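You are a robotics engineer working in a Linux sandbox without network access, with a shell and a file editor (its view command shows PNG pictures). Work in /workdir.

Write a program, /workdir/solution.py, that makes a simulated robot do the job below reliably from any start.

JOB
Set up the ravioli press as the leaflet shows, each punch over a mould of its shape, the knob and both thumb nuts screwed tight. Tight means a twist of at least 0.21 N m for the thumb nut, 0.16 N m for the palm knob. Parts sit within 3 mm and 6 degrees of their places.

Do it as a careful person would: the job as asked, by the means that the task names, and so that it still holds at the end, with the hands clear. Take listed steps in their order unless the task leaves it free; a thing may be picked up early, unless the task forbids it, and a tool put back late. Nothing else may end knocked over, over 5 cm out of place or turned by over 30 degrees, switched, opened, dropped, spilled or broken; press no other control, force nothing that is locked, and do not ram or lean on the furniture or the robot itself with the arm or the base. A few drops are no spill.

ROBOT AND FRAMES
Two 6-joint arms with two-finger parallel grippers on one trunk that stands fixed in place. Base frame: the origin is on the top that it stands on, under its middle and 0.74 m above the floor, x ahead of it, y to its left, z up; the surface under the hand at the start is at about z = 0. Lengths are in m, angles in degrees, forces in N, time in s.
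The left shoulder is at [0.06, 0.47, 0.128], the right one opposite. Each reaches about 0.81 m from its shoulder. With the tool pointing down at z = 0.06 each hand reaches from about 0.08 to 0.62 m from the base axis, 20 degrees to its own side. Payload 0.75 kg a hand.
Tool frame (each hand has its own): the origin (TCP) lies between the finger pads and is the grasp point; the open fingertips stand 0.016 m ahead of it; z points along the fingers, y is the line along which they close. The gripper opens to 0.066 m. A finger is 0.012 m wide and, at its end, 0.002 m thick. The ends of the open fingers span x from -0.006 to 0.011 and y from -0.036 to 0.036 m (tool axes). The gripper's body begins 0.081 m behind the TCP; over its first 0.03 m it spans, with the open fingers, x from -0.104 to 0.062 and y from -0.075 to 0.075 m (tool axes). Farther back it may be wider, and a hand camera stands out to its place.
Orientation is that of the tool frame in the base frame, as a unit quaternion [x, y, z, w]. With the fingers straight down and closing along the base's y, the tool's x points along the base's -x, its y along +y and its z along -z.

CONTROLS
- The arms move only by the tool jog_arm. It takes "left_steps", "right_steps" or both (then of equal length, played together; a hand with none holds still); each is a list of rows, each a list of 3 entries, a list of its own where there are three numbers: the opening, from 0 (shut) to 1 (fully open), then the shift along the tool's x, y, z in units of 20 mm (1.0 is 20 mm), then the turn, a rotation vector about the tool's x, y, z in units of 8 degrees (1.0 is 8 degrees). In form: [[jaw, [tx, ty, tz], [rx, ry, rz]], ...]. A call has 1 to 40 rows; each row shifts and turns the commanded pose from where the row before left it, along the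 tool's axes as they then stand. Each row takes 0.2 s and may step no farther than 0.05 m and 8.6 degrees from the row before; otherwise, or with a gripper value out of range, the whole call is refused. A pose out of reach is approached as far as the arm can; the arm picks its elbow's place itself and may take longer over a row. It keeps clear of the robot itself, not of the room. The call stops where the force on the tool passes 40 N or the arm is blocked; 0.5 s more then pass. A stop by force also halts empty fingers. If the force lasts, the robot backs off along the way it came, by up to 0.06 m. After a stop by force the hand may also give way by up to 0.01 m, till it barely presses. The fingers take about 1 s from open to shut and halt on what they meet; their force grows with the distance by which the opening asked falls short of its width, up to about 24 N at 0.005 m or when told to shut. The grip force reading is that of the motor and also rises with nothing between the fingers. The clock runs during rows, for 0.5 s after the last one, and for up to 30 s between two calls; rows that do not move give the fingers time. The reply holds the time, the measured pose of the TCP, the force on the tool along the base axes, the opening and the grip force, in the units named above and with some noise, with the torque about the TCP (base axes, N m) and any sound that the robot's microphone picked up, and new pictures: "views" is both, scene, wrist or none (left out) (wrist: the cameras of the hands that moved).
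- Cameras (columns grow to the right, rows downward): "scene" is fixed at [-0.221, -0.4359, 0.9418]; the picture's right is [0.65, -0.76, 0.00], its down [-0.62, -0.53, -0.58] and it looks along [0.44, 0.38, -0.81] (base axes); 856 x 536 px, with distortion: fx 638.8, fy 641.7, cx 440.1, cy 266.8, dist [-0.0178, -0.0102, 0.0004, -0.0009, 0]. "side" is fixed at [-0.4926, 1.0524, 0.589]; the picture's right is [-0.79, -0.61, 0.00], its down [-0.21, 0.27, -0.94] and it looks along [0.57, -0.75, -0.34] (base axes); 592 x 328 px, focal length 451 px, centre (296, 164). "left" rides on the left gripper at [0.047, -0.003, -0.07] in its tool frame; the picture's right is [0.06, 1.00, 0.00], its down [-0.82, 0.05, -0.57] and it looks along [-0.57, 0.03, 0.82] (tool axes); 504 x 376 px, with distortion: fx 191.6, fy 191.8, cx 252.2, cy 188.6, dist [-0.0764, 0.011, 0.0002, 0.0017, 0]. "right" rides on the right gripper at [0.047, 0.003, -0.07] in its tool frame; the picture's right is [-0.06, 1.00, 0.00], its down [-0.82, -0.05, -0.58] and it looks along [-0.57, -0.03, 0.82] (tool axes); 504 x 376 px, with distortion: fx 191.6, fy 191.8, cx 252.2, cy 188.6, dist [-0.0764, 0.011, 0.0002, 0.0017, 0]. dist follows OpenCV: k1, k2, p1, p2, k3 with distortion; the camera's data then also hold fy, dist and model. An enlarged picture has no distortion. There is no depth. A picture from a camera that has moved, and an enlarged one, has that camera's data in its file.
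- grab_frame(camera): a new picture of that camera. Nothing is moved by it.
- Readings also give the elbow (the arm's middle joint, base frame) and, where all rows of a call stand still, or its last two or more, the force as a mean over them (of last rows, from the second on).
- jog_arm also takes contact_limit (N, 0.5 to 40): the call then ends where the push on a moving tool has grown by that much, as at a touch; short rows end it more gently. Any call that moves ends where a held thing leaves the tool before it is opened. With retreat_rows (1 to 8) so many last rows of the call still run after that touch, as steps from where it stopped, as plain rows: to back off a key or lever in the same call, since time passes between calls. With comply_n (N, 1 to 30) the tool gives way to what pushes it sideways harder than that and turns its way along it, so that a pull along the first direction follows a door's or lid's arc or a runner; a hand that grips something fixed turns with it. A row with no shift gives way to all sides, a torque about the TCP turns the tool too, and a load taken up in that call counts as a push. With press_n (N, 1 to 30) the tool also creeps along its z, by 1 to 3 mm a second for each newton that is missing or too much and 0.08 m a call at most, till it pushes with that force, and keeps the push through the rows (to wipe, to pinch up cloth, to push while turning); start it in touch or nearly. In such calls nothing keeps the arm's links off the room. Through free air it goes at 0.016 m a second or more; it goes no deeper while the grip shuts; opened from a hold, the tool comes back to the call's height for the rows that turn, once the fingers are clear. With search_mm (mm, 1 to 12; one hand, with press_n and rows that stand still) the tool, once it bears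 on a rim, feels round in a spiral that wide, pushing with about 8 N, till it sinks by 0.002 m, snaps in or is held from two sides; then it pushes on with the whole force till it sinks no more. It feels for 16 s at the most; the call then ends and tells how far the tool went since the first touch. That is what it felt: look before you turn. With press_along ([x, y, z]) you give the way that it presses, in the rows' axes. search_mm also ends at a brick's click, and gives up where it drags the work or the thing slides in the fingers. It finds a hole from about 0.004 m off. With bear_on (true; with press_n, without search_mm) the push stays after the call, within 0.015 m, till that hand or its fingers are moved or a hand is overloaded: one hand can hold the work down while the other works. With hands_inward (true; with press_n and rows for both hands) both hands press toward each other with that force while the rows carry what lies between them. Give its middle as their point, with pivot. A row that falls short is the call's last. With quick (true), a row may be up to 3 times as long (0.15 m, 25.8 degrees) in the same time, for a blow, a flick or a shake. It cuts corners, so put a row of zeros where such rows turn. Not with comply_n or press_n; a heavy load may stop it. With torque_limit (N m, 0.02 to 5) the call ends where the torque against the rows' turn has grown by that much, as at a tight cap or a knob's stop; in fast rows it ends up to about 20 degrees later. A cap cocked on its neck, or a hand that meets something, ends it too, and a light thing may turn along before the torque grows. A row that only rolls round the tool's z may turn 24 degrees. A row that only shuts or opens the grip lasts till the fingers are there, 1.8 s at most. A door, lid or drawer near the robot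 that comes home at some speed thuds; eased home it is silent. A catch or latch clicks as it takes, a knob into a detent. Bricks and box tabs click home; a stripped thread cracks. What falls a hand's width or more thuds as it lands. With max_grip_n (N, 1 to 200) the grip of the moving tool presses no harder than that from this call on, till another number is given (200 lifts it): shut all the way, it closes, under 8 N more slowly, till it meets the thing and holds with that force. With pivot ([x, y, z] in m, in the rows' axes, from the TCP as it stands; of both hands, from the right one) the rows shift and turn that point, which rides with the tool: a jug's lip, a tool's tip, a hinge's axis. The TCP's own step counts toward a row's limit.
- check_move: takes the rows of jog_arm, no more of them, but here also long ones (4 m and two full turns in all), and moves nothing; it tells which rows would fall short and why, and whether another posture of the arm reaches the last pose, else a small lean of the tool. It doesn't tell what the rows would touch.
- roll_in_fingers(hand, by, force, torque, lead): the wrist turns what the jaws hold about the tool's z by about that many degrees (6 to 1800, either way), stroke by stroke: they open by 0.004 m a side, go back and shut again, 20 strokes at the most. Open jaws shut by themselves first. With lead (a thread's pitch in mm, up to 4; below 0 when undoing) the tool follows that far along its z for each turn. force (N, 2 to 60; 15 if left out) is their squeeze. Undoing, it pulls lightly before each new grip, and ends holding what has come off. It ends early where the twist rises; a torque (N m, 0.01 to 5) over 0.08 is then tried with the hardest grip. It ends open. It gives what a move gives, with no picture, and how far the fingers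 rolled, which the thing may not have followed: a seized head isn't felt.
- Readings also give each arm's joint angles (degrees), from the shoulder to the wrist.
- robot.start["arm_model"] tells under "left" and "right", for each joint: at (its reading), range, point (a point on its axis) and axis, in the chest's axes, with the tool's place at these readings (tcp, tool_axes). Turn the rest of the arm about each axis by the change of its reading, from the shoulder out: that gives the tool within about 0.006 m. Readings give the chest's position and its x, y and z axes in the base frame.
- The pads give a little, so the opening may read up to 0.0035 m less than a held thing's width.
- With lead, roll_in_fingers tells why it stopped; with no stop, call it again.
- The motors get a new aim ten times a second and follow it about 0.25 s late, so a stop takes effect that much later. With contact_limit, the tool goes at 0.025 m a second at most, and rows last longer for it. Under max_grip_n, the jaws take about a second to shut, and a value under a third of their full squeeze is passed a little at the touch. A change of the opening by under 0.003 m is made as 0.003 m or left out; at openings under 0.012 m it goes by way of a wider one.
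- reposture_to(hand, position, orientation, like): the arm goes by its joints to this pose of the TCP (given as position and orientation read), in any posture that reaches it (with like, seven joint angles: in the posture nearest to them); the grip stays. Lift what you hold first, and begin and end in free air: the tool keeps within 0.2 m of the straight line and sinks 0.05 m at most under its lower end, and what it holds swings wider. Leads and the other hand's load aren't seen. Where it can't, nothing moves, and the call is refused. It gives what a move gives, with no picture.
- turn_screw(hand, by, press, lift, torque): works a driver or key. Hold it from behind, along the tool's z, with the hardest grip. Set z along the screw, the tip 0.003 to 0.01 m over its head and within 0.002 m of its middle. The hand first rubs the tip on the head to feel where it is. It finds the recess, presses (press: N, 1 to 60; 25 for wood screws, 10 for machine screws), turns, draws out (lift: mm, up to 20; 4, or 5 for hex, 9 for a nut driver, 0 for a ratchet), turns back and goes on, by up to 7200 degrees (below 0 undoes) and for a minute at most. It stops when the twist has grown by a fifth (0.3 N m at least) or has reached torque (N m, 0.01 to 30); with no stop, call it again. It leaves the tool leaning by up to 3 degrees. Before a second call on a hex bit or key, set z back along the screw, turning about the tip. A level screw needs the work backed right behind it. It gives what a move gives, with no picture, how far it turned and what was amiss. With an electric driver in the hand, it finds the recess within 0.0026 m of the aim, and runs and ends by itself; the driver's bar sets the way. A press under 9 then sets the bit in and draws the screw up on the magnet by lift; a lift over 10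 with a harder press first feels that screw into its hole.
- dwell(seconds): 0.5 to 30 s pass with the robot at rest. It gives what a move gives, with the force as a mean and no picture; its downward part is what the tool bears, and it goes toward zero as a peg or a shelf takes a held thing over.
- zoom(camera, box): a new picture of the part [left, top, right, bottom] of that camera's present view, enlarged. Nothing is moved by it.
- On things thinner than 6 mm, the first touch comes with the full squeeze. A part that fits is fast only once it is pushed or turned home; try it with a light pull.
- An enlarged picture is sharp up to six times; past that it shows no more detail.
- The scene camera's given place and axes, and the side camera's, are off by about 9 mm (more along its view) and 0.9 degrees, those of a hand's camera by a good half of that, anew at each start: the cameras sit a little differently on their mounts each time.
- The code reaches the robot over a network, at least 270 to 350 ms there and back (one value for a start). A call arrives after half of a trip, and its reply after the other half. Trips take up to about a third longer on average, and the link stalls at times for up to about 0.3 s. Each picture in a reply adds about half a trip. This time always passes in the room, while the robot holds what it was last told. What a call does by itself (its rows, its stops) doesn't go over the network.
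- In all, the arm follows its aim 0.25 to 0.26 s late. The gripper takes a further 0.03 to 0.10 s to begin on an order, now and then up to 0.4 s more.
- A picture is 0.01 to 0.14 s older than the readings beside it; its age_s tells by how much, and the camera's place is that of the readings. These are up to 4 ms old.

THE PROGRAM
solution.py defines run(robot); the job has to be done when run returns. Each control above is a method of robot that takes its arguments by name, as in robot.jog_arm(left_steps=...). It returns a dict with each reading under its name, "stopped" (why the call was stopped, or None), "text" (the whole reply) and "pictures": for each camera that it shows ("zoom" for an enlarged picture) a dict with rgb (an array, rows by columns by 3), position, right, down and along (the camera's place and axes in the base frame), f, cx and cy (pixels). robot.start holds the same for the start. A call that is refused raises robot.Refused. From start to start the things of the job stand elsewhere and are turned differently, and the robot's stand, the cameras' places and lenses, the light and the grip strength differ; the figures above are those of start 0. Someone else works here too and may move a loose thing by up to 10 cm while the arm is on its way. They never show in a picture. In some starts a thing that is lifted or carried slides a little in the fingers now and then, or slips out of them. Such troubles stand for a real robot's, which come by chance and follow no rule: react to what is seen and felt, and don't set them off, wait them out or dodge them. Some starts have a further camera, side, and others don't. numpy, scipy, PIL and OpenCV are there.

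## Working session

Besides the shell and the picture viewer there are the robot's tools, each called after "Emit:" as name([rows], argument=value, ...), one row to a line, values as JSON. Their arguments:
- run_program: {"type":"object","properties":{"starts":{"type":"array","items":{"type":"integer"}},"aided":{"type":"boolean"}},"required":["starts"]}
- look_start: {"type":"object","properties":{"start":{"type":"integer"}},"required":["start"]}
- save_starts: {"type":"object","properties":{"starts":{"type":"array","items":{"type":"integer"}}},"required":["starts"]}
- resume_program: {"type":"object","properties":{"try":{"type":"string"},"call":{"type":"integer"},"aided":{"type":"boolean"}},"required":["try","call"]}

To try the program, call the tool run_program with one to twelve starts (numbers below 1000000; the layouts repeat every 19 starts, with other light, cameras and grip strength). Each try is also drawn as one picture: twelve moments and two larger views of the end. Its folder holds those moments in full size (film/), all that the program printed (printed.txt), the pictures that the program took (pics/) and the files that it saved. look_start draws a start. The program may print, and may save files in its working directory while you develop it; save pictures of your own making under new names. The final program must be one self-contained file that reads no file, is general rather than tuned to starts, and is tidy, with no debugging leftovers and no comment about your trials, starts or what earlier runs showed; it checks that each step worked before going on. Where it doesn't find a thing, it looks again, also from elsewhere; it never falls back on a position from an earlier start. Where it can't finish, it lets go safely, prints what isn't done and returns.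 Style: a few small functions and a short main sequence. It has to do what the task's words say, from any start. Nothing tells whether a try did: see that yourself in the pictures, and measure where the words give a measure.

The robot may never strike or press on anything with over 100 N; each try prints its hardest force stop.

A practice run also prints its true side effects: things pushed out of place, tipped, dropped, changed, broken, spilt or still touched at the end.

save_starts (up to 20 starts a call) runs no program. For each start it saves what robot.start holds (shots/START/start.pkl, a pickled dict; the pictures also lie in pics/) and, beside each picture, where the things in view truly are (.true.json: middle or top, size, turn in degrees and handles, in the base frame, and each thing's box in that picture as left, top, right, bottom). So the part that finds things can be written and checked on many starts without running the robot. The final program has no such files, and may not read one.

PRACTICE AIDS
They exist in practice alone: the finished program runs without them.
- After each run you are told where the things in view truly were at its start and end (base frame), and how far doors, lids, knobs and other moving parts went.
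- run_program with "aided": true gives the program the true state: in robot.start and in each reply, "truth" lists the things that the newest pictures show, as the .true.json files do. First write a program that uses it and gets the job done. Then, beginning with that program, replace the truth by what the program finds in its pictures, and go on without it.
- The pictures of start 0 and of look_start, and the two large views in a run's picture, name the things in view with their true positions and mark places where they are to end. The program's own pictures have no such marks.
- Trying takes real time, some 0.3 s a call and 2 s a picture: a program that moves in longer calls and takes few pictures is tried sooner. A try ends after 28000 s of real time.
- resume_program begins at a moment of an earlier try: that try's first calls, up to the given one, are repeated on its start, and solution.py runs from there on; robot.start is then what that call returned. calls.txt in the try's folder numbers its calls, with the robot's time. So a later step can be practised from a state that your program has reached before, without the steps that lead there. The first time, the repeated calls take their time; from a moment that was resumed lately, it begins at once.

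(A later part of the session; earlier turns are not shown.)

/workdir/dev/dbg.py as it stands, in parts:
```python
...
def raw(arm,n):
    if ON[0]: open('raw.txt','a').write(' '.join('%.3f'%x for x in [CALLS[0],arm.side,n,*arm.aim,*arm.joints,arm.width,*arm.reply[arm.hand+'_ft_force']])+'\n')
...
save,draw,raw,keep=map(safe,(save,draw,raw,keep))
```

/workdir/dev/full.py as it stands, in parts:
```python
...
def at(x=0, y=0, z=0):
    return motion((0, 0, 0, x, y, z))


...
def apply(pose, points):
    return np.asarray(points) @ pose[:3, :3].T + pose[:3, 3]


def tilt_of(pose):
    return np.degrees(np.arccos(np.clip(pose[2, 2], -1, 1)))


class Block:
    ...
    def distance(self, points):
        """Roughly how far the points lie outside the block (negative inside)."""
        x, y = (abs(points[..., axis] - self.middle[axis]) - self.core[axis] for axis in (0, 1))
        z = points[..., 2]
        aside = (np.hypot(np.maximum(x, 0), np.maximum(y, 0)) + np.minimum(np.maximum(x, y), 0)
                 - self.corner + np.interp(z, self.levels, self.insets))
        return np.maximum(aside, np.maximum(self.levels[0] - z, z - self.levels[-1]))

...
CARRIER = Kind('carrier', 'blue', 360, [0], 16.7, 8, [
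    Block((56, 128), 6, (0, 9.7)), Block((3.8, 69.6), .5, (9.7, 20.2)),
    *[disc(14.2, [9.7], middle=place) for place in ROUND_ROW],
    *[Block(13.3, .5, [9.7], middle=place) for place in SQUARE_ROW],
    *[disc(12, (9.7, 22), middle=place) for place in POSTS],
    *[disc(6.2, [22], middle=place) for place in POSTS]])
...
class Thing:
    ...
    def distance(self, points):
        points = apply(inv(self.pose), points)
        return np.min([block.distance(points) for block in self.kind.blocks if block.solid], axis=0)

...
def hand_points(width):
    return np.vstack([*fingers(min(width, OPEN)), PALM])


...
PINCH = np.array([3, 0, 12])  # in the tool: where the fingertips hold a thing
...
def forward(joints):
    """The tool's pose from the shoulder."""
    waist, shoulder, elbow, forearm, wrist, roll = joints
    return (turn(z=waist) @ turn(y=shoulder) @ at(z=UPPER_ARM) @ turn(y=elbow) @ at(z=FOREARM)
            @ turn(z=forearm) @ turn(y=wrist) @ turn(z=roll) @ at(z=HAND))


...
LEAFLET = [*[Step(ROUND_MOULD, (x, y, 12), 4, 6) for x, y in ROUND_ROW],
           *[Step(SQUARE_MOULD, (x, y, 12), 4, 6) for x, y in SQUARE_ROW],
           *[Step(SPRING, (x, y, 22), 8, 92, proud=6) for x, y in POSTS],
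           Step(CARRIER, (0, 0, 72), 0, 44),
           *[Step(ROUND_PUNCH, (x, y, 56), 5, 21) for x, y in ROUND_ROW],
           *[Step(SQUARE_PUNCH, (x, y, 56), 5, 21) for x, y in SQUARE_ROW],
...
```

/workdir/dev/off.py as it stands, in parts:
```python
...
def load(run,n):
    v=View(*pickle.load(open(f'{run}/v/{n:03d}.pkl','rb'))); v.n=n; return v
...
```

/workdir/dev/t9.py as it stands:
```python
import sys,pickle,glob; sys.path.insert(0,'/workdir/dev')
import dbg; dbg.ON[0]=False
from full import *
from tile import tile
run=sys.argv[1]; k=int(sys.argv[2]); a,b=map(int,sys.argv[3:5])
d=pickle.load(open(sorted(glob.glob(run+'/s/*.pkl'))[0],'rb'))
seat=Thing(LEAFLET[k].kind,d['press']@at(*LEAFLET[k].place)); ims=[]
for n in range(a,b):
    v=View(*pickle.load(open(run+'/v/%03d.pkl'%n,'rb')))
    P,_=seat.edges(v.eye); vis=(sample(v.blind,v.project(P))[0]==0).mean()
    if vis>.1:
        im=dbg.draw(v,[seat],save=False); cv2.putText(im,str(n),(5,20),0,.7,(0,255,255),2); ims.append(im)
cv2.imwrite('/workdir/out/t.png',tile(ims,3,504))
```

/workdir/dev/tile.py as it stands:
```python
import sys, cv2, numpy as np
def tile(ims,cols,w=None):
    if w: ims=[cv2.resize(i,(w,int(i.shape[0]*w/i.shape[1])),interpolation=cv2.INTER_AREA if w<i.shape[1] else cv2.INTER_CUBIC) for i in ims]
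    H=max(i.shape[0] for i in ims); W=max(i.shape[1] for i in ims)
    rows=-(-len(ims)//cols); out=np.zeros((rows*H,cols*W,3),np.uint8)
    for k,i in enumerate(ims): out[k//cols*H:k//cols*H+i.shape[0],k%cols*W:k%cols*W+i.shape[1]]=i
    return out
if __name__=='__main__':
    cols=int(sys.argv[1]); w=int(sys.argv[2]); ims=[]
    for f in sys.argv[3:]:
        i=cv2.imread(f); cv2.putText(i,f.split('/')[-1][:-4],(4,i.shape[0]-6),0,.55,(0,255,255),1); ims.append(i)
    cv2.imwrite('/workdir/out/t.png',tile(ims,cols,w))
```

View /workdir/out/t.png

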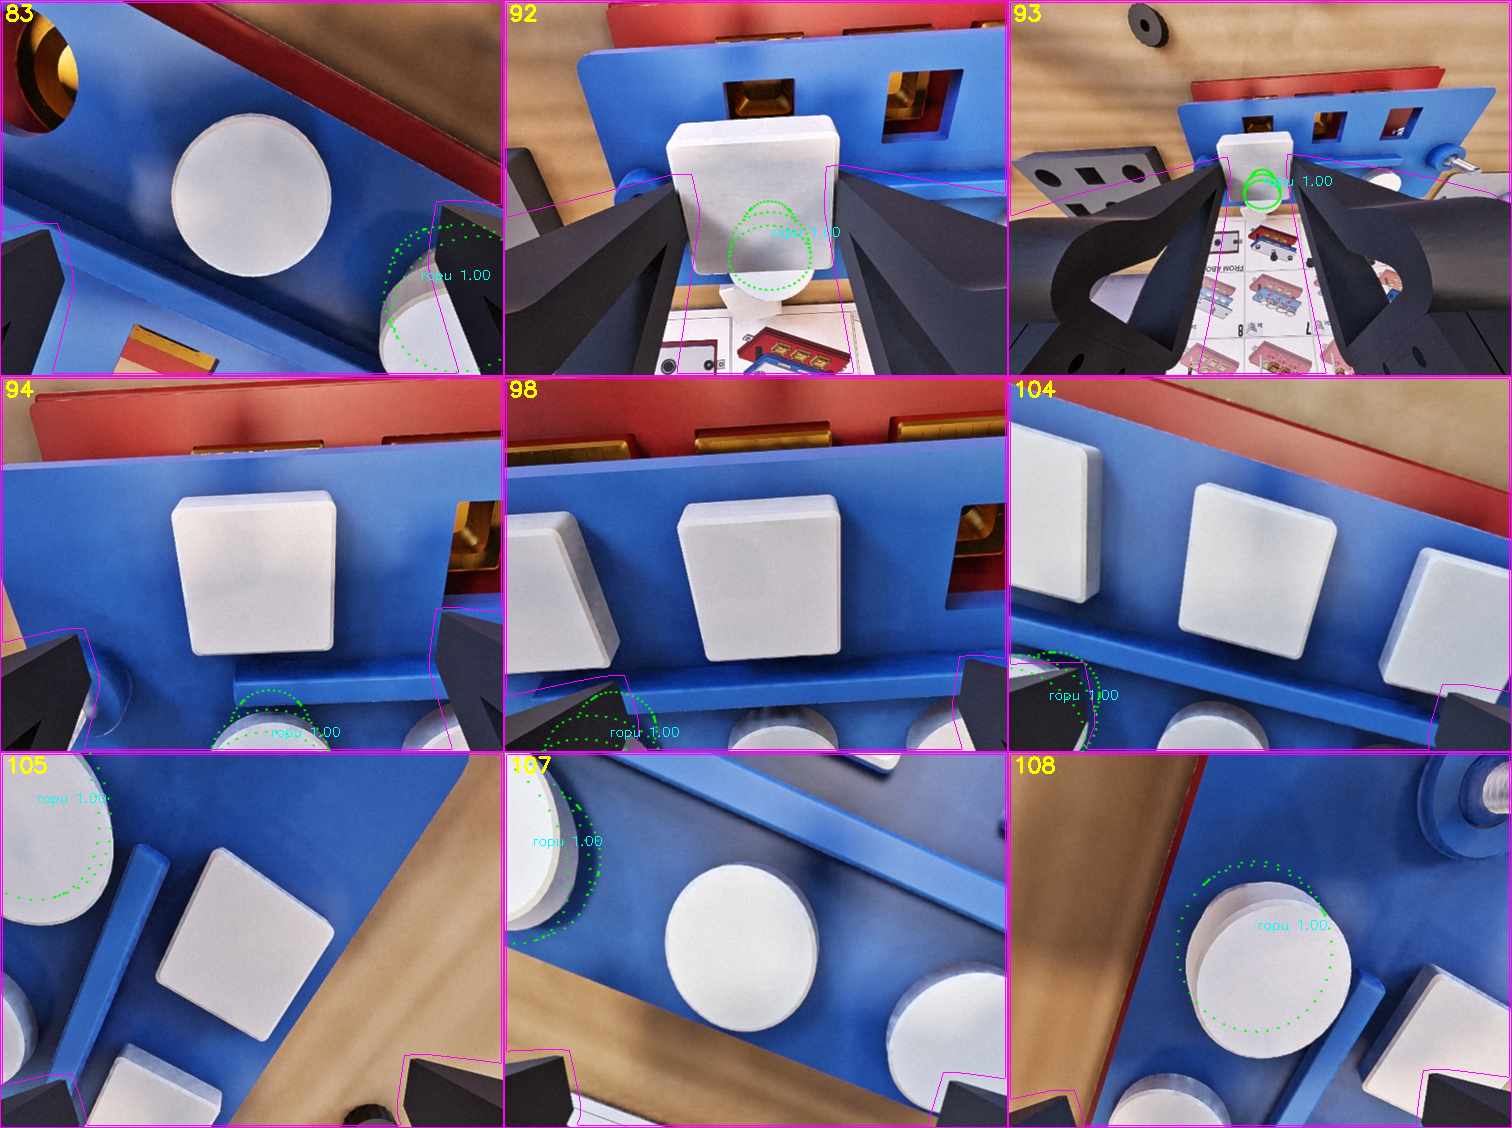

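```bash
cd /workdir; grep -l "out of its seat\|does not sit" runs/*/printed.txt | xargs grep -H "" | grep -v "set up" | cut -c1-150 | tail -50
```

```text
runs/023_start118/printed.txt:round punch: no hand can get at it
runs/023_start118/printed.txt:round punch: no hand can get at it
runs/023_start118/printed.txt:round punch: no hand can get at it
runs/023_start118/printed.txt:round punch: no hand can get at it
runs/023_start118/printed.txt:round punch: no hand can get at it
runs/023_start118/printed.txt:Stopped, as no hand can get at it. Not done: round punch, square punch, square punch, square punch, top plate, thumb nut
runs/023_start122/printed.txt:top plate: a part under it is out of its seat
runs/023_start122/printed.txt:round punch: it was not found
runs/023_start122/printed.txt:round punch: it was not found
runs/023_start122/printed.txt:round punch: it was not found
runs/023_start122/printed.txt:round punch: stopped in row 23 (right hand): the force on the tool passed its limit at 40 N (the readings are from after
runs/023_start122/printed.txt:round punch: stopped in row 8 (left hand): the force on the tool passed its limit at 40 N (the readings are from after t
runs/023_start122/printed.txt:round punch: it was not found
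runs/023_start122/printed.txt:round punch: it was not found
runs/023_start122/printed.txt:round punch: it was not found
runs/023_start122/printed.txt:round punch: it was not found
runs/023_start122/printed.txt:round punch: it was not found
runs/023_start122/printed.txt:round punch: it was not found
runs/023_start122/printed.txt:round punch: it was not found
runs/023_start122/printed.txt:round punch: stopped in row 20 (left hand): the force on the tool passed its limit at 58 N (the readings are from after 
runs/023_start122/printed.txt:round punch: it was not found
runs/023_start122/printed.txt:Stopped, as it was not found. Not done: round punch, square punch, square punch, square punch, top plate, thumb nut, thu
runs/023_start131/printed.txt:square mould: it no longer sits in the fingers as it did
runs/023_start131/printed.txt:top plate: a part under it is out of its seat
runs/023_start131/printed.txt:square punch: it was not where it had been
runs/024_start145/printed.txt:round punch: it was not where it had been
runs/024_start145/printed.txt:top plate: a part under it is out of its seat
runs/024_start145/printed.txt:round punch: it was not found
runs/024_start145/printed.txt:round punch: the fingers did not close on it squarely
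runs/024_start149/printed.txt:round mould: it was not where it had been
runs/024_start149/printed.txt:round mould: stopped in row 7 (right hand): the held thing left the tool; the commanded pose is now the measured one
runs/024_start149/printed.txt:round mould: it has swung too far in the fingers
runs/024_start149/printed.txt:round punch: it does not sit in its place
runs/024_start149/printed.txt:round punch: it was not where it had been
runs/024_start149/printed.txt:round punch: stopped in row 3 (right hand): the force on the tool passed its limit at 40 N (the readings are from after 
runs/024_start149/printed.txt:round punch: it has swung too far in the fingers
runs/024_start149/printed.txt:square punch: stopped in row 9 (right hand): the held thing left the tool; the commanded pose is now the measured one
runs/024_start149/printed.txt:square punch: no hand can get at it
runs/024_start149/printed.txt:square punch: no hand can get at it
runs/024_start149/printed.txt:square punch: no hand can get at it
runs/024_start149/printed.txt:square punch: no hand can get at it
runs/024_start149/printed.txt:square punch: no hand can get at it
runs/024_start149/printed.txt:square punch: no hand can get at it
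runs/024_start149/printed.txt:square punch: no hand can get at it
runs/024_start149/printed.txt:square punch: no hand can get at it
runs/024_start149/printed.txt:Stopped, as no hand can get at it. Not done: square punch, top plate, thumb nut, thumb nut, knob
runs/034_start210/printed.txt:round punch: stopped in row 4 (right hand): the force on the tool passed its limit at 43 N (the readings are from after 
runs/034_start210/printed.txt:top plate: a part under it is out of its seat
runs/034_start210/printed.txt:knob: stopped in row 6 (left hand): the held thing left the tool; the commanded pose is now the measured one
runs/038_start247/printed.txt:top plate: a part under it is out of its seat
```

```bash
cd /workdir/dev; cat > t10.py <<'E'
import sys,pickle,glob; sys.path.insert(0,'/workdir/dev')
import dbg; dbg.ON[0]=False
from full import *
run=sys.argv[1]; k=int(sys.argv[2]); a,b=map(int,sys.argv[3:5])
d=pickle.load(open(sorted(glob.glob(run+'/s/*.pkl'))[0],'rb'))
seat=Thing(LEAFLET[k].kind,d['press']@at(*LEAFLET[k].place)); car=Thing(CARRIER,d['press']@at(0,0,72))
for r in np.loadtxt(run+'/raw.txt'):
    if a<=r[0]<=b:
        A=d['arms'][int(r[1]<0)]; P=A['shoulder']@forward(r[9:15]+A['errors'][:6]); Q=A['shoulder']@forward(r[3:9]+A['errors'][:6])
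        pts=apply(P,hand_points(r[15]))
        print(int(r[0]),int(r[1]),int(r[2]),apply(inv(d['press'])@P,PINCH).round(1),'aim',(apply(Q,PINCH)-apply(P,PINCH)).round(1),'tilt %.0f'%(180-tilt_of(P)),'w',r[15],'gap %.1f car %.1f'%(seat.distance(pts).min(),car.distance(pts).min()),r[16:])
E
python t10.py /workdir/runs/038_start247 9 508 582; grep -n "SEAT.*punch\|SETBACK\|SAVED" ../runs/034_start210/log.txt | cut -c1-150 | sed -n 8,40p
```

```text
508 -1 25 [ 31.4 -63.7 146.1] aim [-0.5  0.1  7.7] tilt 4 w 36.4 gap 47.5 car 47.9 [7.8 9.1 3. ]
511 -1 5 [ 31.1 -62.4 128. ] aim [-0.5  0.   8.2] tilt 5 w 36.4 gap 29.3 car 31.1 [11.  14.1  3.5]
512 -1 5 [ 30.9 -61.2 119.1] aim [-0.1 -0.8  7.1] tilt 5 w 36.4 gap 20.5 car 22.3 [6.1 6.6 0.9]
513 -1 5 [ 30.6 -62.2 119. ] aim [ 0.  -0.8  7.6] tilt 4 w 36.4 gap 20.4 car 22.2 [ 0.7  1.3 -2.3]
514 -1 5 [ 31.9 -62.8 108.8] aim [-0.6  0.4  7.7] tilt 5 w 36.4 gap 10.2 car 13.6 [6.5 7.7 2.3]
515 -1 5 [ 31.  -61.1 102.7] aim [-0.3 -0.7  3.5] tilt 5 w 36.4 gap 4.1 car 11.5 [7.6 7.9 1.6]
516 -1 5 [ 30.1 -62.9  90.6] aim [0.4 0.4 8.4] tilt 5 w 36.4 gap -1.1 car 4.3 [11.8 14.6  1.7]
517 -1 1 [ 30.  -62.9  89.5] aim [ 1.  -0.3  1.5] tilt 5 w 36.4 gap -1.1 car 3.2 [-2.8 -3.2 -3.9]
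518 -1 2 [ 29.3 -63.7  90.2] aim [1.6 0.6 0.8] tilt 4 w 45.4 gap 3.0 car 3.8 [1.9 3.4 1.8]
519 -1 7 [ 29.9 -66.  103.9] aim [0.7 2.6 8.3] tilt 4 w 45.4 gap 5.2 car 9.3 [-7.1 -7.7 -4.9]
520 -1 7 [ 30.3 -67.  122.6] aim [1.  1.3 3.2] tilt 3 w 66.0 gap 23.7 car 25.5 [-7.  -9.8 -5.3]
548 -1 27 [-228.  -368.7   65.1] aim [-2.  -0.5 -1.3] tilt 13 w 66.0 gap 236.2 car 153.1 [ 2.5 -0.3  5.5]
550 -1 5 [-228.  -368.7   51.1] aim [-2.2 -0.  -1.8] tilt 12 w 54.0 gap 238.1 car 154.9 [1.2 0.1 3.9]
551 -1 5 [-227.8 -367.7   41.1] aim [-2.8 -0.5 -1.9] tilt 12 w 54.0 gap 238.2 car 155.0 [0.9 1.5 4.1]
552 -1 5 [-227.8 -368.1   35.2] aim [-3.2 -0.3 -0.5] tilt 11 w 54.0 gap 239.9 car 156.6 [2.8 1.1 4.4]
553 -1 1 [-226.7 -368.3   35. ] aim [-1.5  0.8  0.3] tilt 11 w 54.0 gap 239.5 car 156.2 [-1.4 -1.9  3.2]
554 -1 5 [-228.5 -368.7   31.9] aim [-0.2  3.   1.1] tilt 12 w 54.0 gap 238.4 car 155.1 [-3.8 -3.9 -1.2]
555 -1 5 [-228.  -367.9   32. ] aim [-0.8  2.7  1.7] tilt 12 w 54.0 gap 237.5 car 154.3 [-3.3 -4.2 -3.6]
556 -1 2 [-227.6 -367.7   32.2] aim [-1.2  2.5  1.5] tilt 12 w 36.4 gap 236.9 car 153.7 [-4.1 -4.1 -0.9]
557 -1 8 [-227.8 -367.8   65.9] aim [0.3 3.2 4.4] tilt 12 w 36.4 gap 236.9 car 153.8 [-0.7 -2.3 -6.4]
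560 -1 33 [ 28.2  -0.2 147.2] aim [-1.   0.4 13.6] tilt 13 w 36.4 gap 48.2 car 50.0 [11.3 14.8  4.6]
563 -1 5 [ 29.   -0.1 121.6] aim [ 1.3 -0.2 -1. ] tilt 10 w 36.4 gap 23.7 car 24.4 [ -8.9 -12.2  -3.3]
564 -1 5 [ 30.6  -0.1 116.2] aim [ 1.2 -0.6  0.6] tilt 10 w 36.4 gap 23.0 car 19.0 [ -6.9 -10.4  -3.4]
565 -1 5 [ 31.3   0.4 122.1] aim [ 1.5 -0.4 -0.5] tilt 11 w 36.4 gap 24.7 car 25.0 [ -6.9 -11.   -3.5]
566 -1 5 [ 31.1  -0.7 118.1] aim [ 0.7 -0.6 -0.8] tilt 10 w 36.4 gap 23.4 car 21.0 [-12.9 -18.7  -6.2]
567 -1 5 [ 31.2  -0.3 108.4] aim [ 0.3 -0.7 18.6] tilt 11 w 36.4 gap 19.9 car 14.3 [13.5 20.3  3.2]
568 -1 5 [30.8 -0.2 98. ] aim [ 0.5 -0.7 19.6] tilt 11 w 36.4 gap 15.0 car 9.6 [10.  14.4 -0.1]
569 -1 5 [30.2 -0.6 94.2] aim [ 1.2 -0.4 17.8] tilt 11 w 36.4 gap 11.9 car 7.5 [-0.8  2.1 -4.4]
570 -1 1 [30.6 -0.5 93.5] aim [ 0.6  0.  10.3] tilt 11 w 36.4 gap 12.0 car 6.8 [10.3 15.6  3.1]
571 -1 2 [29.7 -1.4 93.2] aim [ 1.5  0.9 10.7] tilt 11 w 45.4 gap 10.3 car 6.2 [4.3 4.7 0.6]
572 -1 7 [ 29.7  -0.6 113.8] aim [ 1.2 -0.4 10.7] tilt 11 w 45.4 gap 20.0 car 16.7 [-6.  -7.  -4.7]
573 -1 7 [ 30.5  -0.3 136. ] aim [ 0.3 -0.1 -1. ] tilt 11 w 66.0 gap 37.3 car 39.0 [-3.  -4.1  1.1]
581 -1 28 [  53.3 -192.4   54.5] aim [ 0.  -2.5 -3.1] tilt 35 w 66.0 gap 64.4 car 44.5 [-5.7 -3.6  1.5]
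294:[410 468s] SAVED 410 728.20 7
327:[447 513s] SAVED 447 795.20 8
377:[519 588s] SAVED 519 914.90 9
405:[554 623s] SEAT 87 round punch 0.99 [ 0.02 -0.   -0.46  0.28  0.14 -1.1 ] 0.92
406:[554 623s] SAVED 554 972.50 10
434:[588 662s] SEAT 91 round punch 1.00 [-0.01  0.    0.    0.13  1.17 -0.93] 0.98
435:[588 662s] SAVED 588 1038.00 11
457:[607 690s] SETBACK round punch stopped in row 4 (right hand): the force on the tool passed its limit at 43 N (the readings are from after the stop
460:[615 698s] SEAT 93 round punch 0.12 [-0.44  3.42  0.01  0.88  0.13 -2.23] -0.00
462:[618 701s] SEAT 94 round punch 0.05 [-0.    0.   -0.    0.33  0.14 -3.47] 0.00
464:[621 703s] SEAT 95 round punch 0.11 [ 0.01  0.01 -0.    1.9  -1.32  1.79] -0.00
466:[624 705s] SEAT 96 round punch 0.98 [ 0.01 -0.05  0.78  0.34  0.52 -0.86] 0.97
468:[627 707s] SEAT 97 round punch 0.98 [ 0.02 -0.03  0.27  0.43  0.46 -0.67] 0.96
491:[688 763s] SAVED 688 1212.20 11
536:[745 837s] SEAT 121 round punch 0.97 [ 0.28 -0.2   0.84 -0.51  0.04 -0.85] 0.91
537:[745 837s] SAVED 745 1331.10 12
563:[776 879s] SEAT 125 square punch 1.00 [-0.   -0.02  0.16 -0.37 -0.32 -0.59] 0.97
564:[776 879s] SAVED 776 1385.20 13
588:[808 920s] SEAT 129 square punch 1.00 [-0.    0.    0.24 -0.27  0.28 -0.72] 0.90
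589:[808 920s] SAVED 808 1443.90 14
636:[870 991s] SEAT 136 square punch 0.99 [ 0.01 -0.02 -0.06  0.05 -0.77 -0.5 ] 0.97
637:[870 991s] SAVED 870 1560.70 15
639:[873 993s] SEAT 137 round punch 0.11 [ 0.01  0.01 -0.    1.39 -0.97  7.13] 0.66
641:[876 996s] SEAT 138 round punch 0.09 [ 0.01  0.   -0.01  0.31 -0.5   4.17] 0.56
643:[879 998s] SEAT 139 round punch 0.11 [ 0.01  0.01  0.    1.42 -0.78  2.66] 0.62
645:[882 1001s] SEAT 140 round punch 1.00 [ 0.19 -0.37  0.09  0.1   0.3  -0.71] 0.95
647:[885 1003s] SEAT 141 round punch 0.98 [ 0.05 -0.05 -0.11  0.4   0.08 -0.58] 0.96
649:[888 1004s] SEAT 142 square punch 1.00 [ 0.01 -0.03 -0.    0.11 -0.09 -0.48] 0.98
651:[891 1006s] SEAT 143 square punch 1.00 [ 0.01 -0.01  0.14  0.64 -0.51 -0.36] 0.98
653:[894 1008s] SEAT 144 square punch 0.96 [ 0.02 -0.01 -0.08 -0.03 -0.69 -0.25] 0.98
654:[894 1008s] SETBACK top plate a part under it is out of its seat
662:[906 1019s] SEAT 148 round punch 0.98 [ 0.28 -0.25 -0.33  0.39  0.75 -0.74] 0.95
664:[909 1020s] SEAT 149 round punch 0.98 [ 0.32 -0.26  0.21  0.41  0.01 -0.62] 0.96
```

```bash
cd /workdir; diff -r src src_v4 && echo same; cat dev/mock.py; cd dev; python t10.py /workdir/runs/034_start210 9 540 900 | awk '{ for(i=1;i<=NF;i++) if($i=="gap" && $(i+1)<16) print }' | cut -c1-140; python t9.py /workdir/runs/034_start210 9 97 140
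```

```text
same
"""smoke test: python dev/mock.py runs/X/s/58.pkl"""
import sys,os,pickle; sys.path.insert(0,'/workdir/dev')
import full as F, numpy as np, dbg
from full import *
state=os.path.abspath(sys.argv[1]); os.system('rm -rf /tmp/mock; mkdir /tmp/mock'.replace('mock','mock'+state.split('/')[-3])); os.chdir('/tmp/mock'+state.split('/')[-3])
dbg.keep=lambda v:setattr(v,'n',0); dbg.draw=lambda *a:0
B=[]
class Robot:
    class Refused(Exception): pass
    start=pickle.load(open('/workdir/shots/0/start.pkl','rb'))
    def __init__(s): s.r={k:v for k,v in s.start.items() if k!='pictures'}; s.r.update(stopped=None,text='')
    def arm(s,h): return B[0].arms[h=='right']
    def jog_arm(s,left_steps=None,right_steps=None,**o):
        h='left' if left_steps else 'right'; a=s.arm(h); rows=left_steps or right_steps; assert 0<len(rows)<=40
        for r in rows: assert 0<=r[0]<=1 and norm(r[1])*20<=50 and (norm(r[2])*8<=8.6 or norm(r[2][:2])+norm(r[1])<1e-6 and abs(r[2][2])<=3),r
        q=a.aim-lead(a.aim,a.ways)+np.random.randn(6)*.03; P=a.shoulder@forward(q)
        near=min(B[0].loose+[Thing(s.kind,B[0].press.pose@at(*s.place)) for s in LEAFLET[-3:]],key=lambda t:norm(t.centre-a.pose[:3,3]))
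        w=max(a.opening,(a.load or near).kind.width or 0)
        s.r.update({h+'_position':P[:3,3]/1000,h+'_orientation':Rotation.from_matrix(P[:3,:3]).as_quat(),h+'_gripper_width':w/1000}); s.r['clock']+=.2*len(rows)+.9
        return {**s.r,'stopped':'torque' if 'torque_limit' in o and np.random.rand()<.3 else None,h+'_wrist_torque':[0,0,np.random.rand()*.5]}
    def check_move(s,**o): return {'text':'every row is in reach'}
    def roll_in_fingers(s,**o): return {**s.r,'text':'the twist reached tight'}
    def zoom(s,camera,box):
        a=s.arm(camera); P=a.reading@a.mount
        return {**s.r,'pictures':{'zoom':dict(rgb=np.random.randint(0,255,(376,504,3),np.uint8),f=200,cx=252,cy=188,position=P[:3,3]/1000,right=P[:3,0],down=P[:3,1],along=P[:3,2])}}
fit0,ag0=F.fit,F.agreement
def fit(v,t,*a,**k): fit0(v,t,*a,**k); return Thing(t.kind,t.pose,.9)
F.fit=fit; F.agreement=lambda *a:(ag0(*a),1)[1]; F.guesses=lambda *a:[]; F.rated=lambda v,vo,t,o=():t
def find(b): B.append(b); dbg.restore(b,vars(F),state)
F.find_press=find; F.survey=lambda *a:0
F.run(Robot()); print('calls',dbg.CALLS[0],'clock',dbg.LAST['clock']); os.system('grep -E "SETBACK|relay|ahead" log.txt | cut -c1-100| head -20')
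547 1 5 [ 32.2 -62.6 109. ] aim [-0.6  0.5 14.2] tilt 8 w 36.6 gap 10.1 car 11.9 [ 6.2 -8.3 -0.6]
548 1 5 [ 31.7 -61.8  99.8] aim [-0.5  0.1 13.8] tilt 8 w 36.6 gap 0.9 car 8.2 [ 10.8 -13.6   1.8]
549 1 5 [ 31.6 -61.3  93.6] aim [-0.6 -0.3 13.4] tilt 8 w 36.6 gap -1.6 car 7.0 [ 4.6 -6.3 -1.3]
550 1 1 [ 32.1 -62.   92.8] aim [0.5 0.3 8.9] tilt 8 w 36.6 gap -1.5 car 6.2 [  9.2 -12.9   2.8]
551 1 2 [ 32.3 -61.9  92.7] aim [0.3 0.2 9. ] tilt 8 w 45.5 gap 2.8 car 6.1 [ 1.6 -3.2 -1. ]
552 1 7 [ 32.4 -61.5 109.3] aim [ 1.2 -1.2 13.2] tilt 8 w 45.5 gap 10.3 car 12.1 [-5.   6.3 -6.2]
582 -1 5 [31.2 -0.4 96.4] aim [ 1.1  0.7 24.6] tilt 31 w 36.6 gap 11.4 car 5.8 [ 9.6 17.8  0. ]
583 -1 5 [30.4  0.2 93.1] aim [ 1.8  0.5 24.2] tilt 31 w 36.6 gap 8.0 car 2.7 [-2.4 -3.5 -4.8]
584 -1 1 [30.9  0.2 92.9] aim [ 2.1 -0.8 11.3] tilt 31 w 36.6 gap 7.9 car 2.4 [-3.7 -5.3 -2.9]
585 -1 2 [31.8 -0.4 95.7] aim [ 1.2 -0.2  8.5] tilt 31 w 45.5 gap 10.5 car 4.1 [-4.6 -7.3 -3.1]
```

View /workdir/out/t.png

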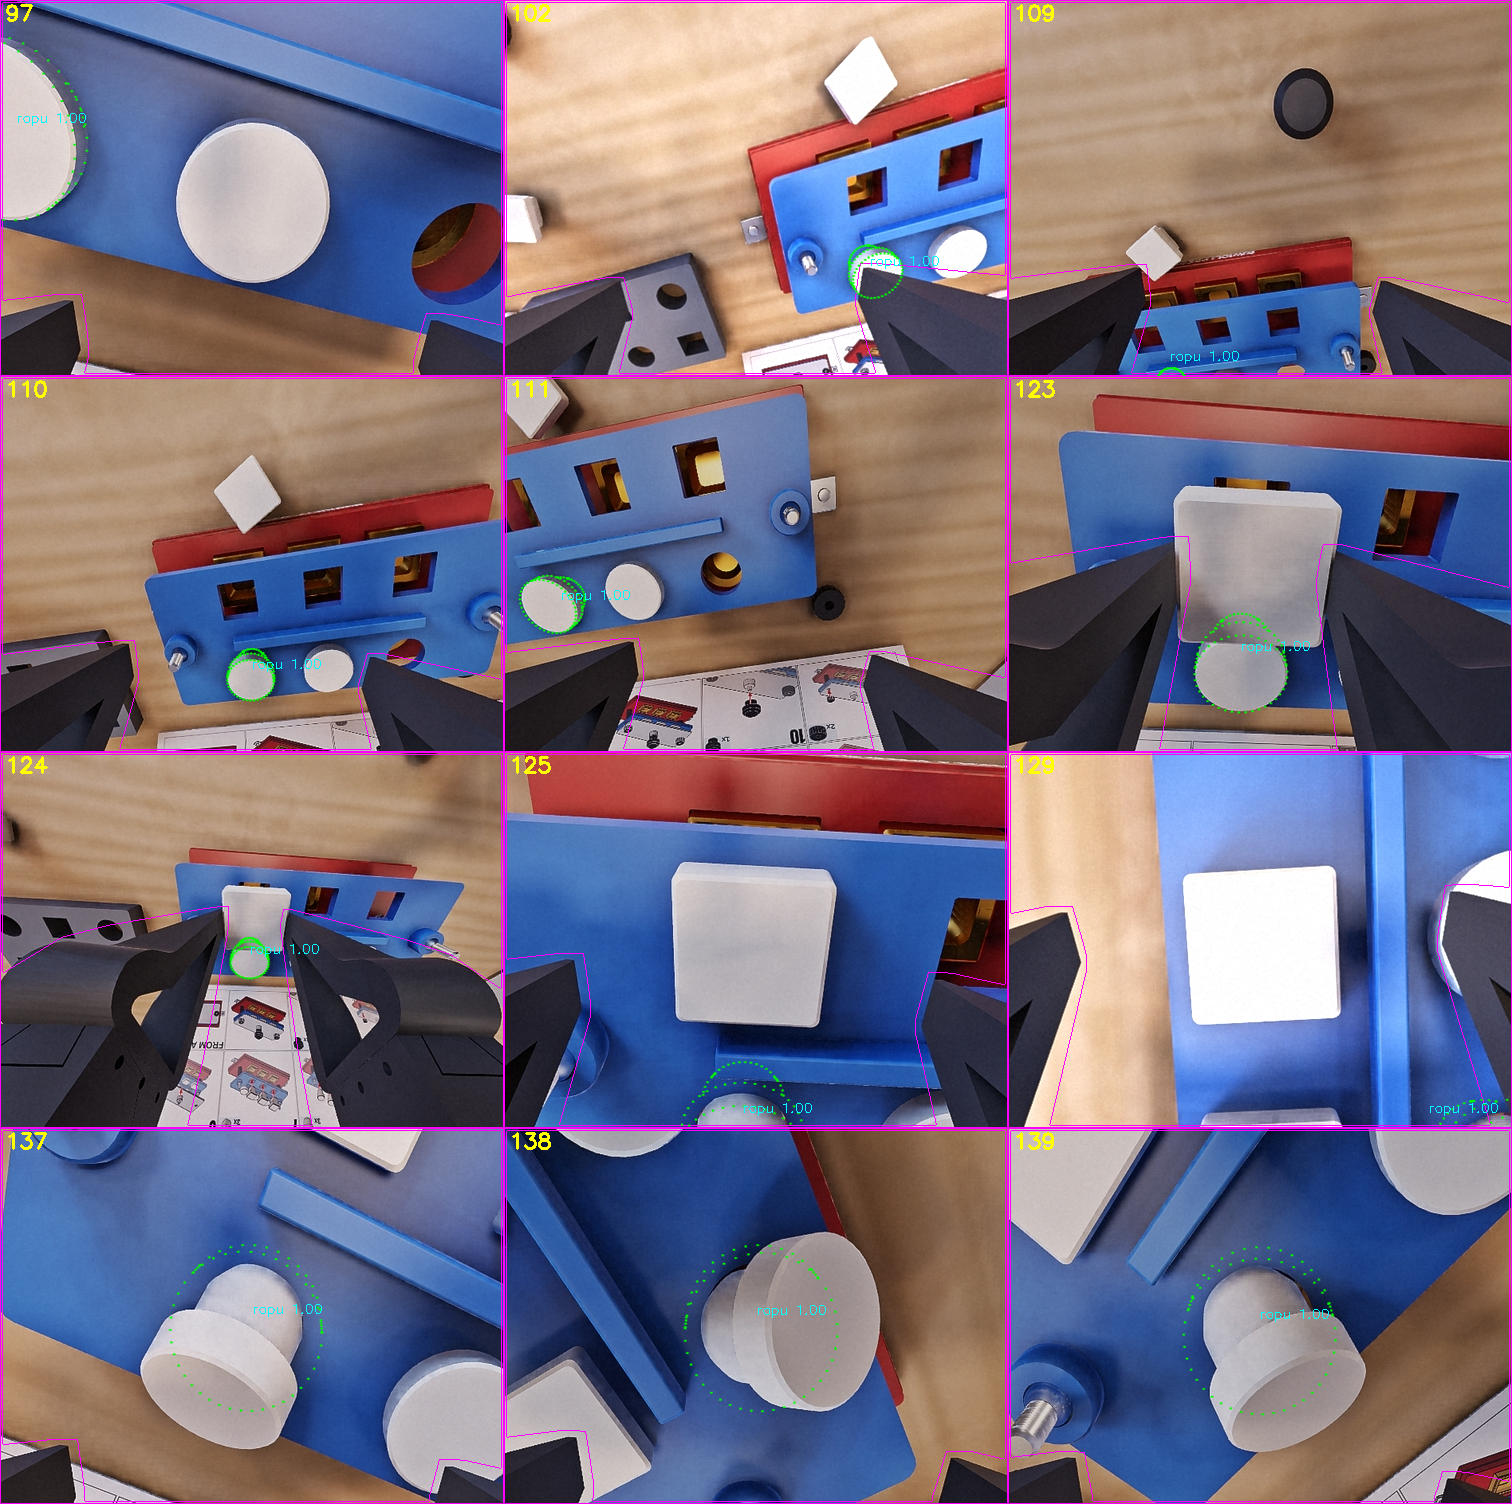

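```bash
cd /workdir/dev; python t10.py /workdir/runs/034_start210 9 762 777 | cut -c1-140; sed -n 545,564p ../runs/034_start210/log.txt | cut -c1-170; grep -n "Step(ROUND_PUNCH" ../src_v*/p7* ../runs/0[12]*/solution.py | awk -F: '{print $1, $3}' | awk '{k=$2 $3 $4 $5 $6; if(k!=p) print; p=k}' | cut -c1-150
```

```text
764 1 33 [-30.2 -61.9 139.4] aim [-1.3  1.3 16.1] tilt 8 w 35.0 gap 40.7 car 40.4 [ 14.2 -19.5   5.7]
767 1 5 [-30.7 -61.5 128.2] aim [-1.3  0.6 14.3] tilt 1 w 35.0 gap 38.5 car 30.2 [ 12.2 -18.5   3.6]
768 1 5 [-31.  -61.4 118.5] aim [-1.2  0.2 14.6] tilt 1 w 35.0 gap 36.4 car 22.7 [ 3.9 -7.  -0.8]
769 1 5 [-31.4 -62.6 110.9] aim [-0.4  1.1 11. ] tilt 1 w 35.0 gap 34.4 car 20.5 [  9.8 -15.3   3.4]
770 1 5 [-32.5 -61.9 101.3] aim [ 2.2  1.8 11. ] tilt 1 w 35.0 gap 31.7 car 15.3 [  9.3 -15.    2.8]
771 1 5 [-32.2 -62.   94.7] aim [3.2 2.4 9.8] tilt 1 w 35.0 gap 30.6 car 8.5 [  8.  -14.9   4.5]
772 1 1 [-32.2 -62.   94.7] aim [-0.6 -0.2  8.4] tilt 1 w 35.0 gap 30.6 car 8.5 [ 1.3 -2.6 -1.6]
773 1 2 [-32.1 -61.9  94.7] aim [-0.7 -0.2  8.4] tilt 1 w 43.9 gap 30.8 car 8.5 [ 1.4 -0.8 -1. ]
774 1 7 [-33.2 -61.4 108. ] aim [ 0.8 -1.2 16.6] tilt 2 w 43.9 gap 35.4 car 21.6 [ 0.1 -0.4 -3.9]
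775 1 7 [-34.  -61.  124.3] aim [ 0.3 -0.8 13.6] tilt 2 w 66.0 gap 43.5 car 26.4 [-3.6  5.1 -6.1]
[755 845s]    settle 0 [ 0.83 -1.09  3.86] [-0.72 -0.34  0.08] [ 0.09  0.12  0.14  0.07 -0.21  0.06] [0. 0.]
[756 845s]    settle 1 [ 0.89  0.57 -1.34] [-0.64 -0.56 -0.14] [ 0.11  0.12  0.15  0.02 -0.15  0.1 ] [0. 1.]
[757 846s]    settle 2 [-0.77  0.6  -1.23] [-0.73 -0.24 -0.13] [ 0.1   0.01  0.08 -0.13 -0.06  0.09] [ 0. -1.]
[758 847s]    settle 3 [-0.67  0.3  -1.23] [-0.73 -0.24 -0.13] [ 0.11  0.13 -0.2  -0.1   0.15  0.05] [ 0. -1.]
[759 848s]    settle 4 [-0.26 -0.53  0.57] [-0.84 -0.26 -0.15] [ 0.13  0.07 -0.29 -0.05  0.2  -0.01] [ 0. -1.]
[760 849s]   grip 35.00 [-0.9   0.17 -0.58  0.71  0.47 -0.55]
[763 851s]  travel left 900 169.09 0.00 [355.98  38.21 154.09] [-54.4   53.46  28.69  -3.91 103.8  -57.33]
[765 856s]   load 123 0.89 [ 1.19  7.03  0.72 -5.28  0.16  1.45] 35.00
[766 857s]   drift 124 0.78 [ 0.02 -0.01  0.03 -0.08  0.05  0.51]
[766 857s]    settle 0 [-3.84  0.27 15.71] [1.35 7.18 0.79] [ 0.07  0.03 -0.14 -0.03  0.1  -0.01] [-1.  1.]
[767 859s]    settle 1 [-0.37  0.11  3.99] [-0.19  0.23  0.06] [-0.04 -0.59  0.17 -0.01 -0.01  0.03] [-1.  1.]
[767 859s]    settle 0 [-0.37  0.11  9.99] [-0.19  0.23  0.06] [-0.04 -0.59  0.17 -0.01 -0.01  0.03] [-1.  1.]
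[768 860s]    settle 1 [-0.33  0.15  0.32] [-0.28 -0.22  0.04] [-0.13 -0.49  0.34  0.14 -0.19  0.01] [-1.  1.]
[769 862s]    sink 14.32 1.90 [-0.63 -1.19 16.72] [-0.63 -0.47 -0.35] 3.40
[770 866s]    sink 6.72 1.80 [-1.82 -0.51  7.13] [-0.51 -0.35 -0.28] 2.80
[771 870s]    sink -1 2.80 [-1.65 -0.71  0.5 ] [-0.85 -0.14  0.12] 4.50
[774 877s] !! jog_arm None | left joints allow a turn about the tool's z of: [230.0, -110.0] heard: thud stops so far: 1, the hardest at 43 N
[774 877s] !!NEW jog_arm {'heard': 'thud'}
[776 879s] SEAT 125 square punch 1.00 [-0.   -0.02  0.16 -0.37 -0.32 -0.59] 0.97
[776 879s] SAVED 776 1385.20 13
../src_v1/p7_job.py            *[Step(ROUND_PUNCH, (x, y, 56), 1, 25) for x, y in ROUND_ROW],
../src_v3/p7_job.py            *[Step(ROUND_PUNCH, (x, y, 56), 5, 21) for x, y in ROUND_ROW],
../runs/014_start69/solution.py            *[Step(ROUND_PUNCH, (x, y, 57), 1, 26) for x, y in ROUND_ROW],
../runs/015_start69/solution.py            *[Step(ROUND_PUNCH, (x, y, 55), 1, 26) for x, y in ROUND_ROW],
../runs/019_start69/solution.py            *[Step(ROUND_PUNCH, (x, y, 56), 1, 25) for x, y in ROUND_ROW],
../runs/024_start143/solution.py            *[Step(ROUND_PUNCH, (x, y, 56), 9, 17) for x, y in ROUND_ROW],
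```

```bash
cd /workdir; for f in runs/02[3-9]*/log.txt runs/03*/log.txt; do awk -v F=$(basename $(dirname $f)) '/ plan /{k=$4" "$5} /sink/{s=$0} /NEW.*thud/{n=s; sub(/.*sink/,"",n); print F,$1,k,"| last sink",n}' $f; done | cut -c1-150 | grep punch | tail -50; echo; cat runs/03[48]*/log.txt | grep -c "SAVED"
```

```text
023_start118 [711 square punch | last sink  10.01 7.65 [ 2.44 -0.11 16.09] [-0.85 -0.8   0.47] -1.00
023_start118 [870 round punch | last sink  2.77 11.07 [ 0.36 -0.81  0.52] [ 0.05  0.46 -0.31] 6.10
024_start148 [761 square punch | last sink  -1 0 [-0.72 -1.27 -1.42] [-0.12  0.13  0.23] -4.80
027_start169 [729 round punch | last sink  -1 0.09 [ 0.59  0.2  -0.41] [ 0.15 -0.1  -0.09] 1.40
027_start169 [730 round punch | last sink  -1 0.09 [ 0.59  0.2  -0.41] [ 0.15 -0.1  -0.09] 1.40
032_start202 [736 round punch | last sink  -1 0 [ 0.81 -0.65 -1.96] [-0.19 -0.12 -0.07] 3.20
034_start210 [774 square punch | last sink  -1 2.80 [-1.65 -0.71  0.5 ] [-0.85 -0.14  0.12] 4.50
035_start230 [2313 square punch | last sink  -1 0 [-0.14  0.85 -0.84] [ 0.3  -0.29 -0.11] 3.70
035_start239 [1014 round punch | last sink  -1 2.29 [1.24 1.04 0.27] [ 0.5  -0.31  0.04] 3.60

255
```

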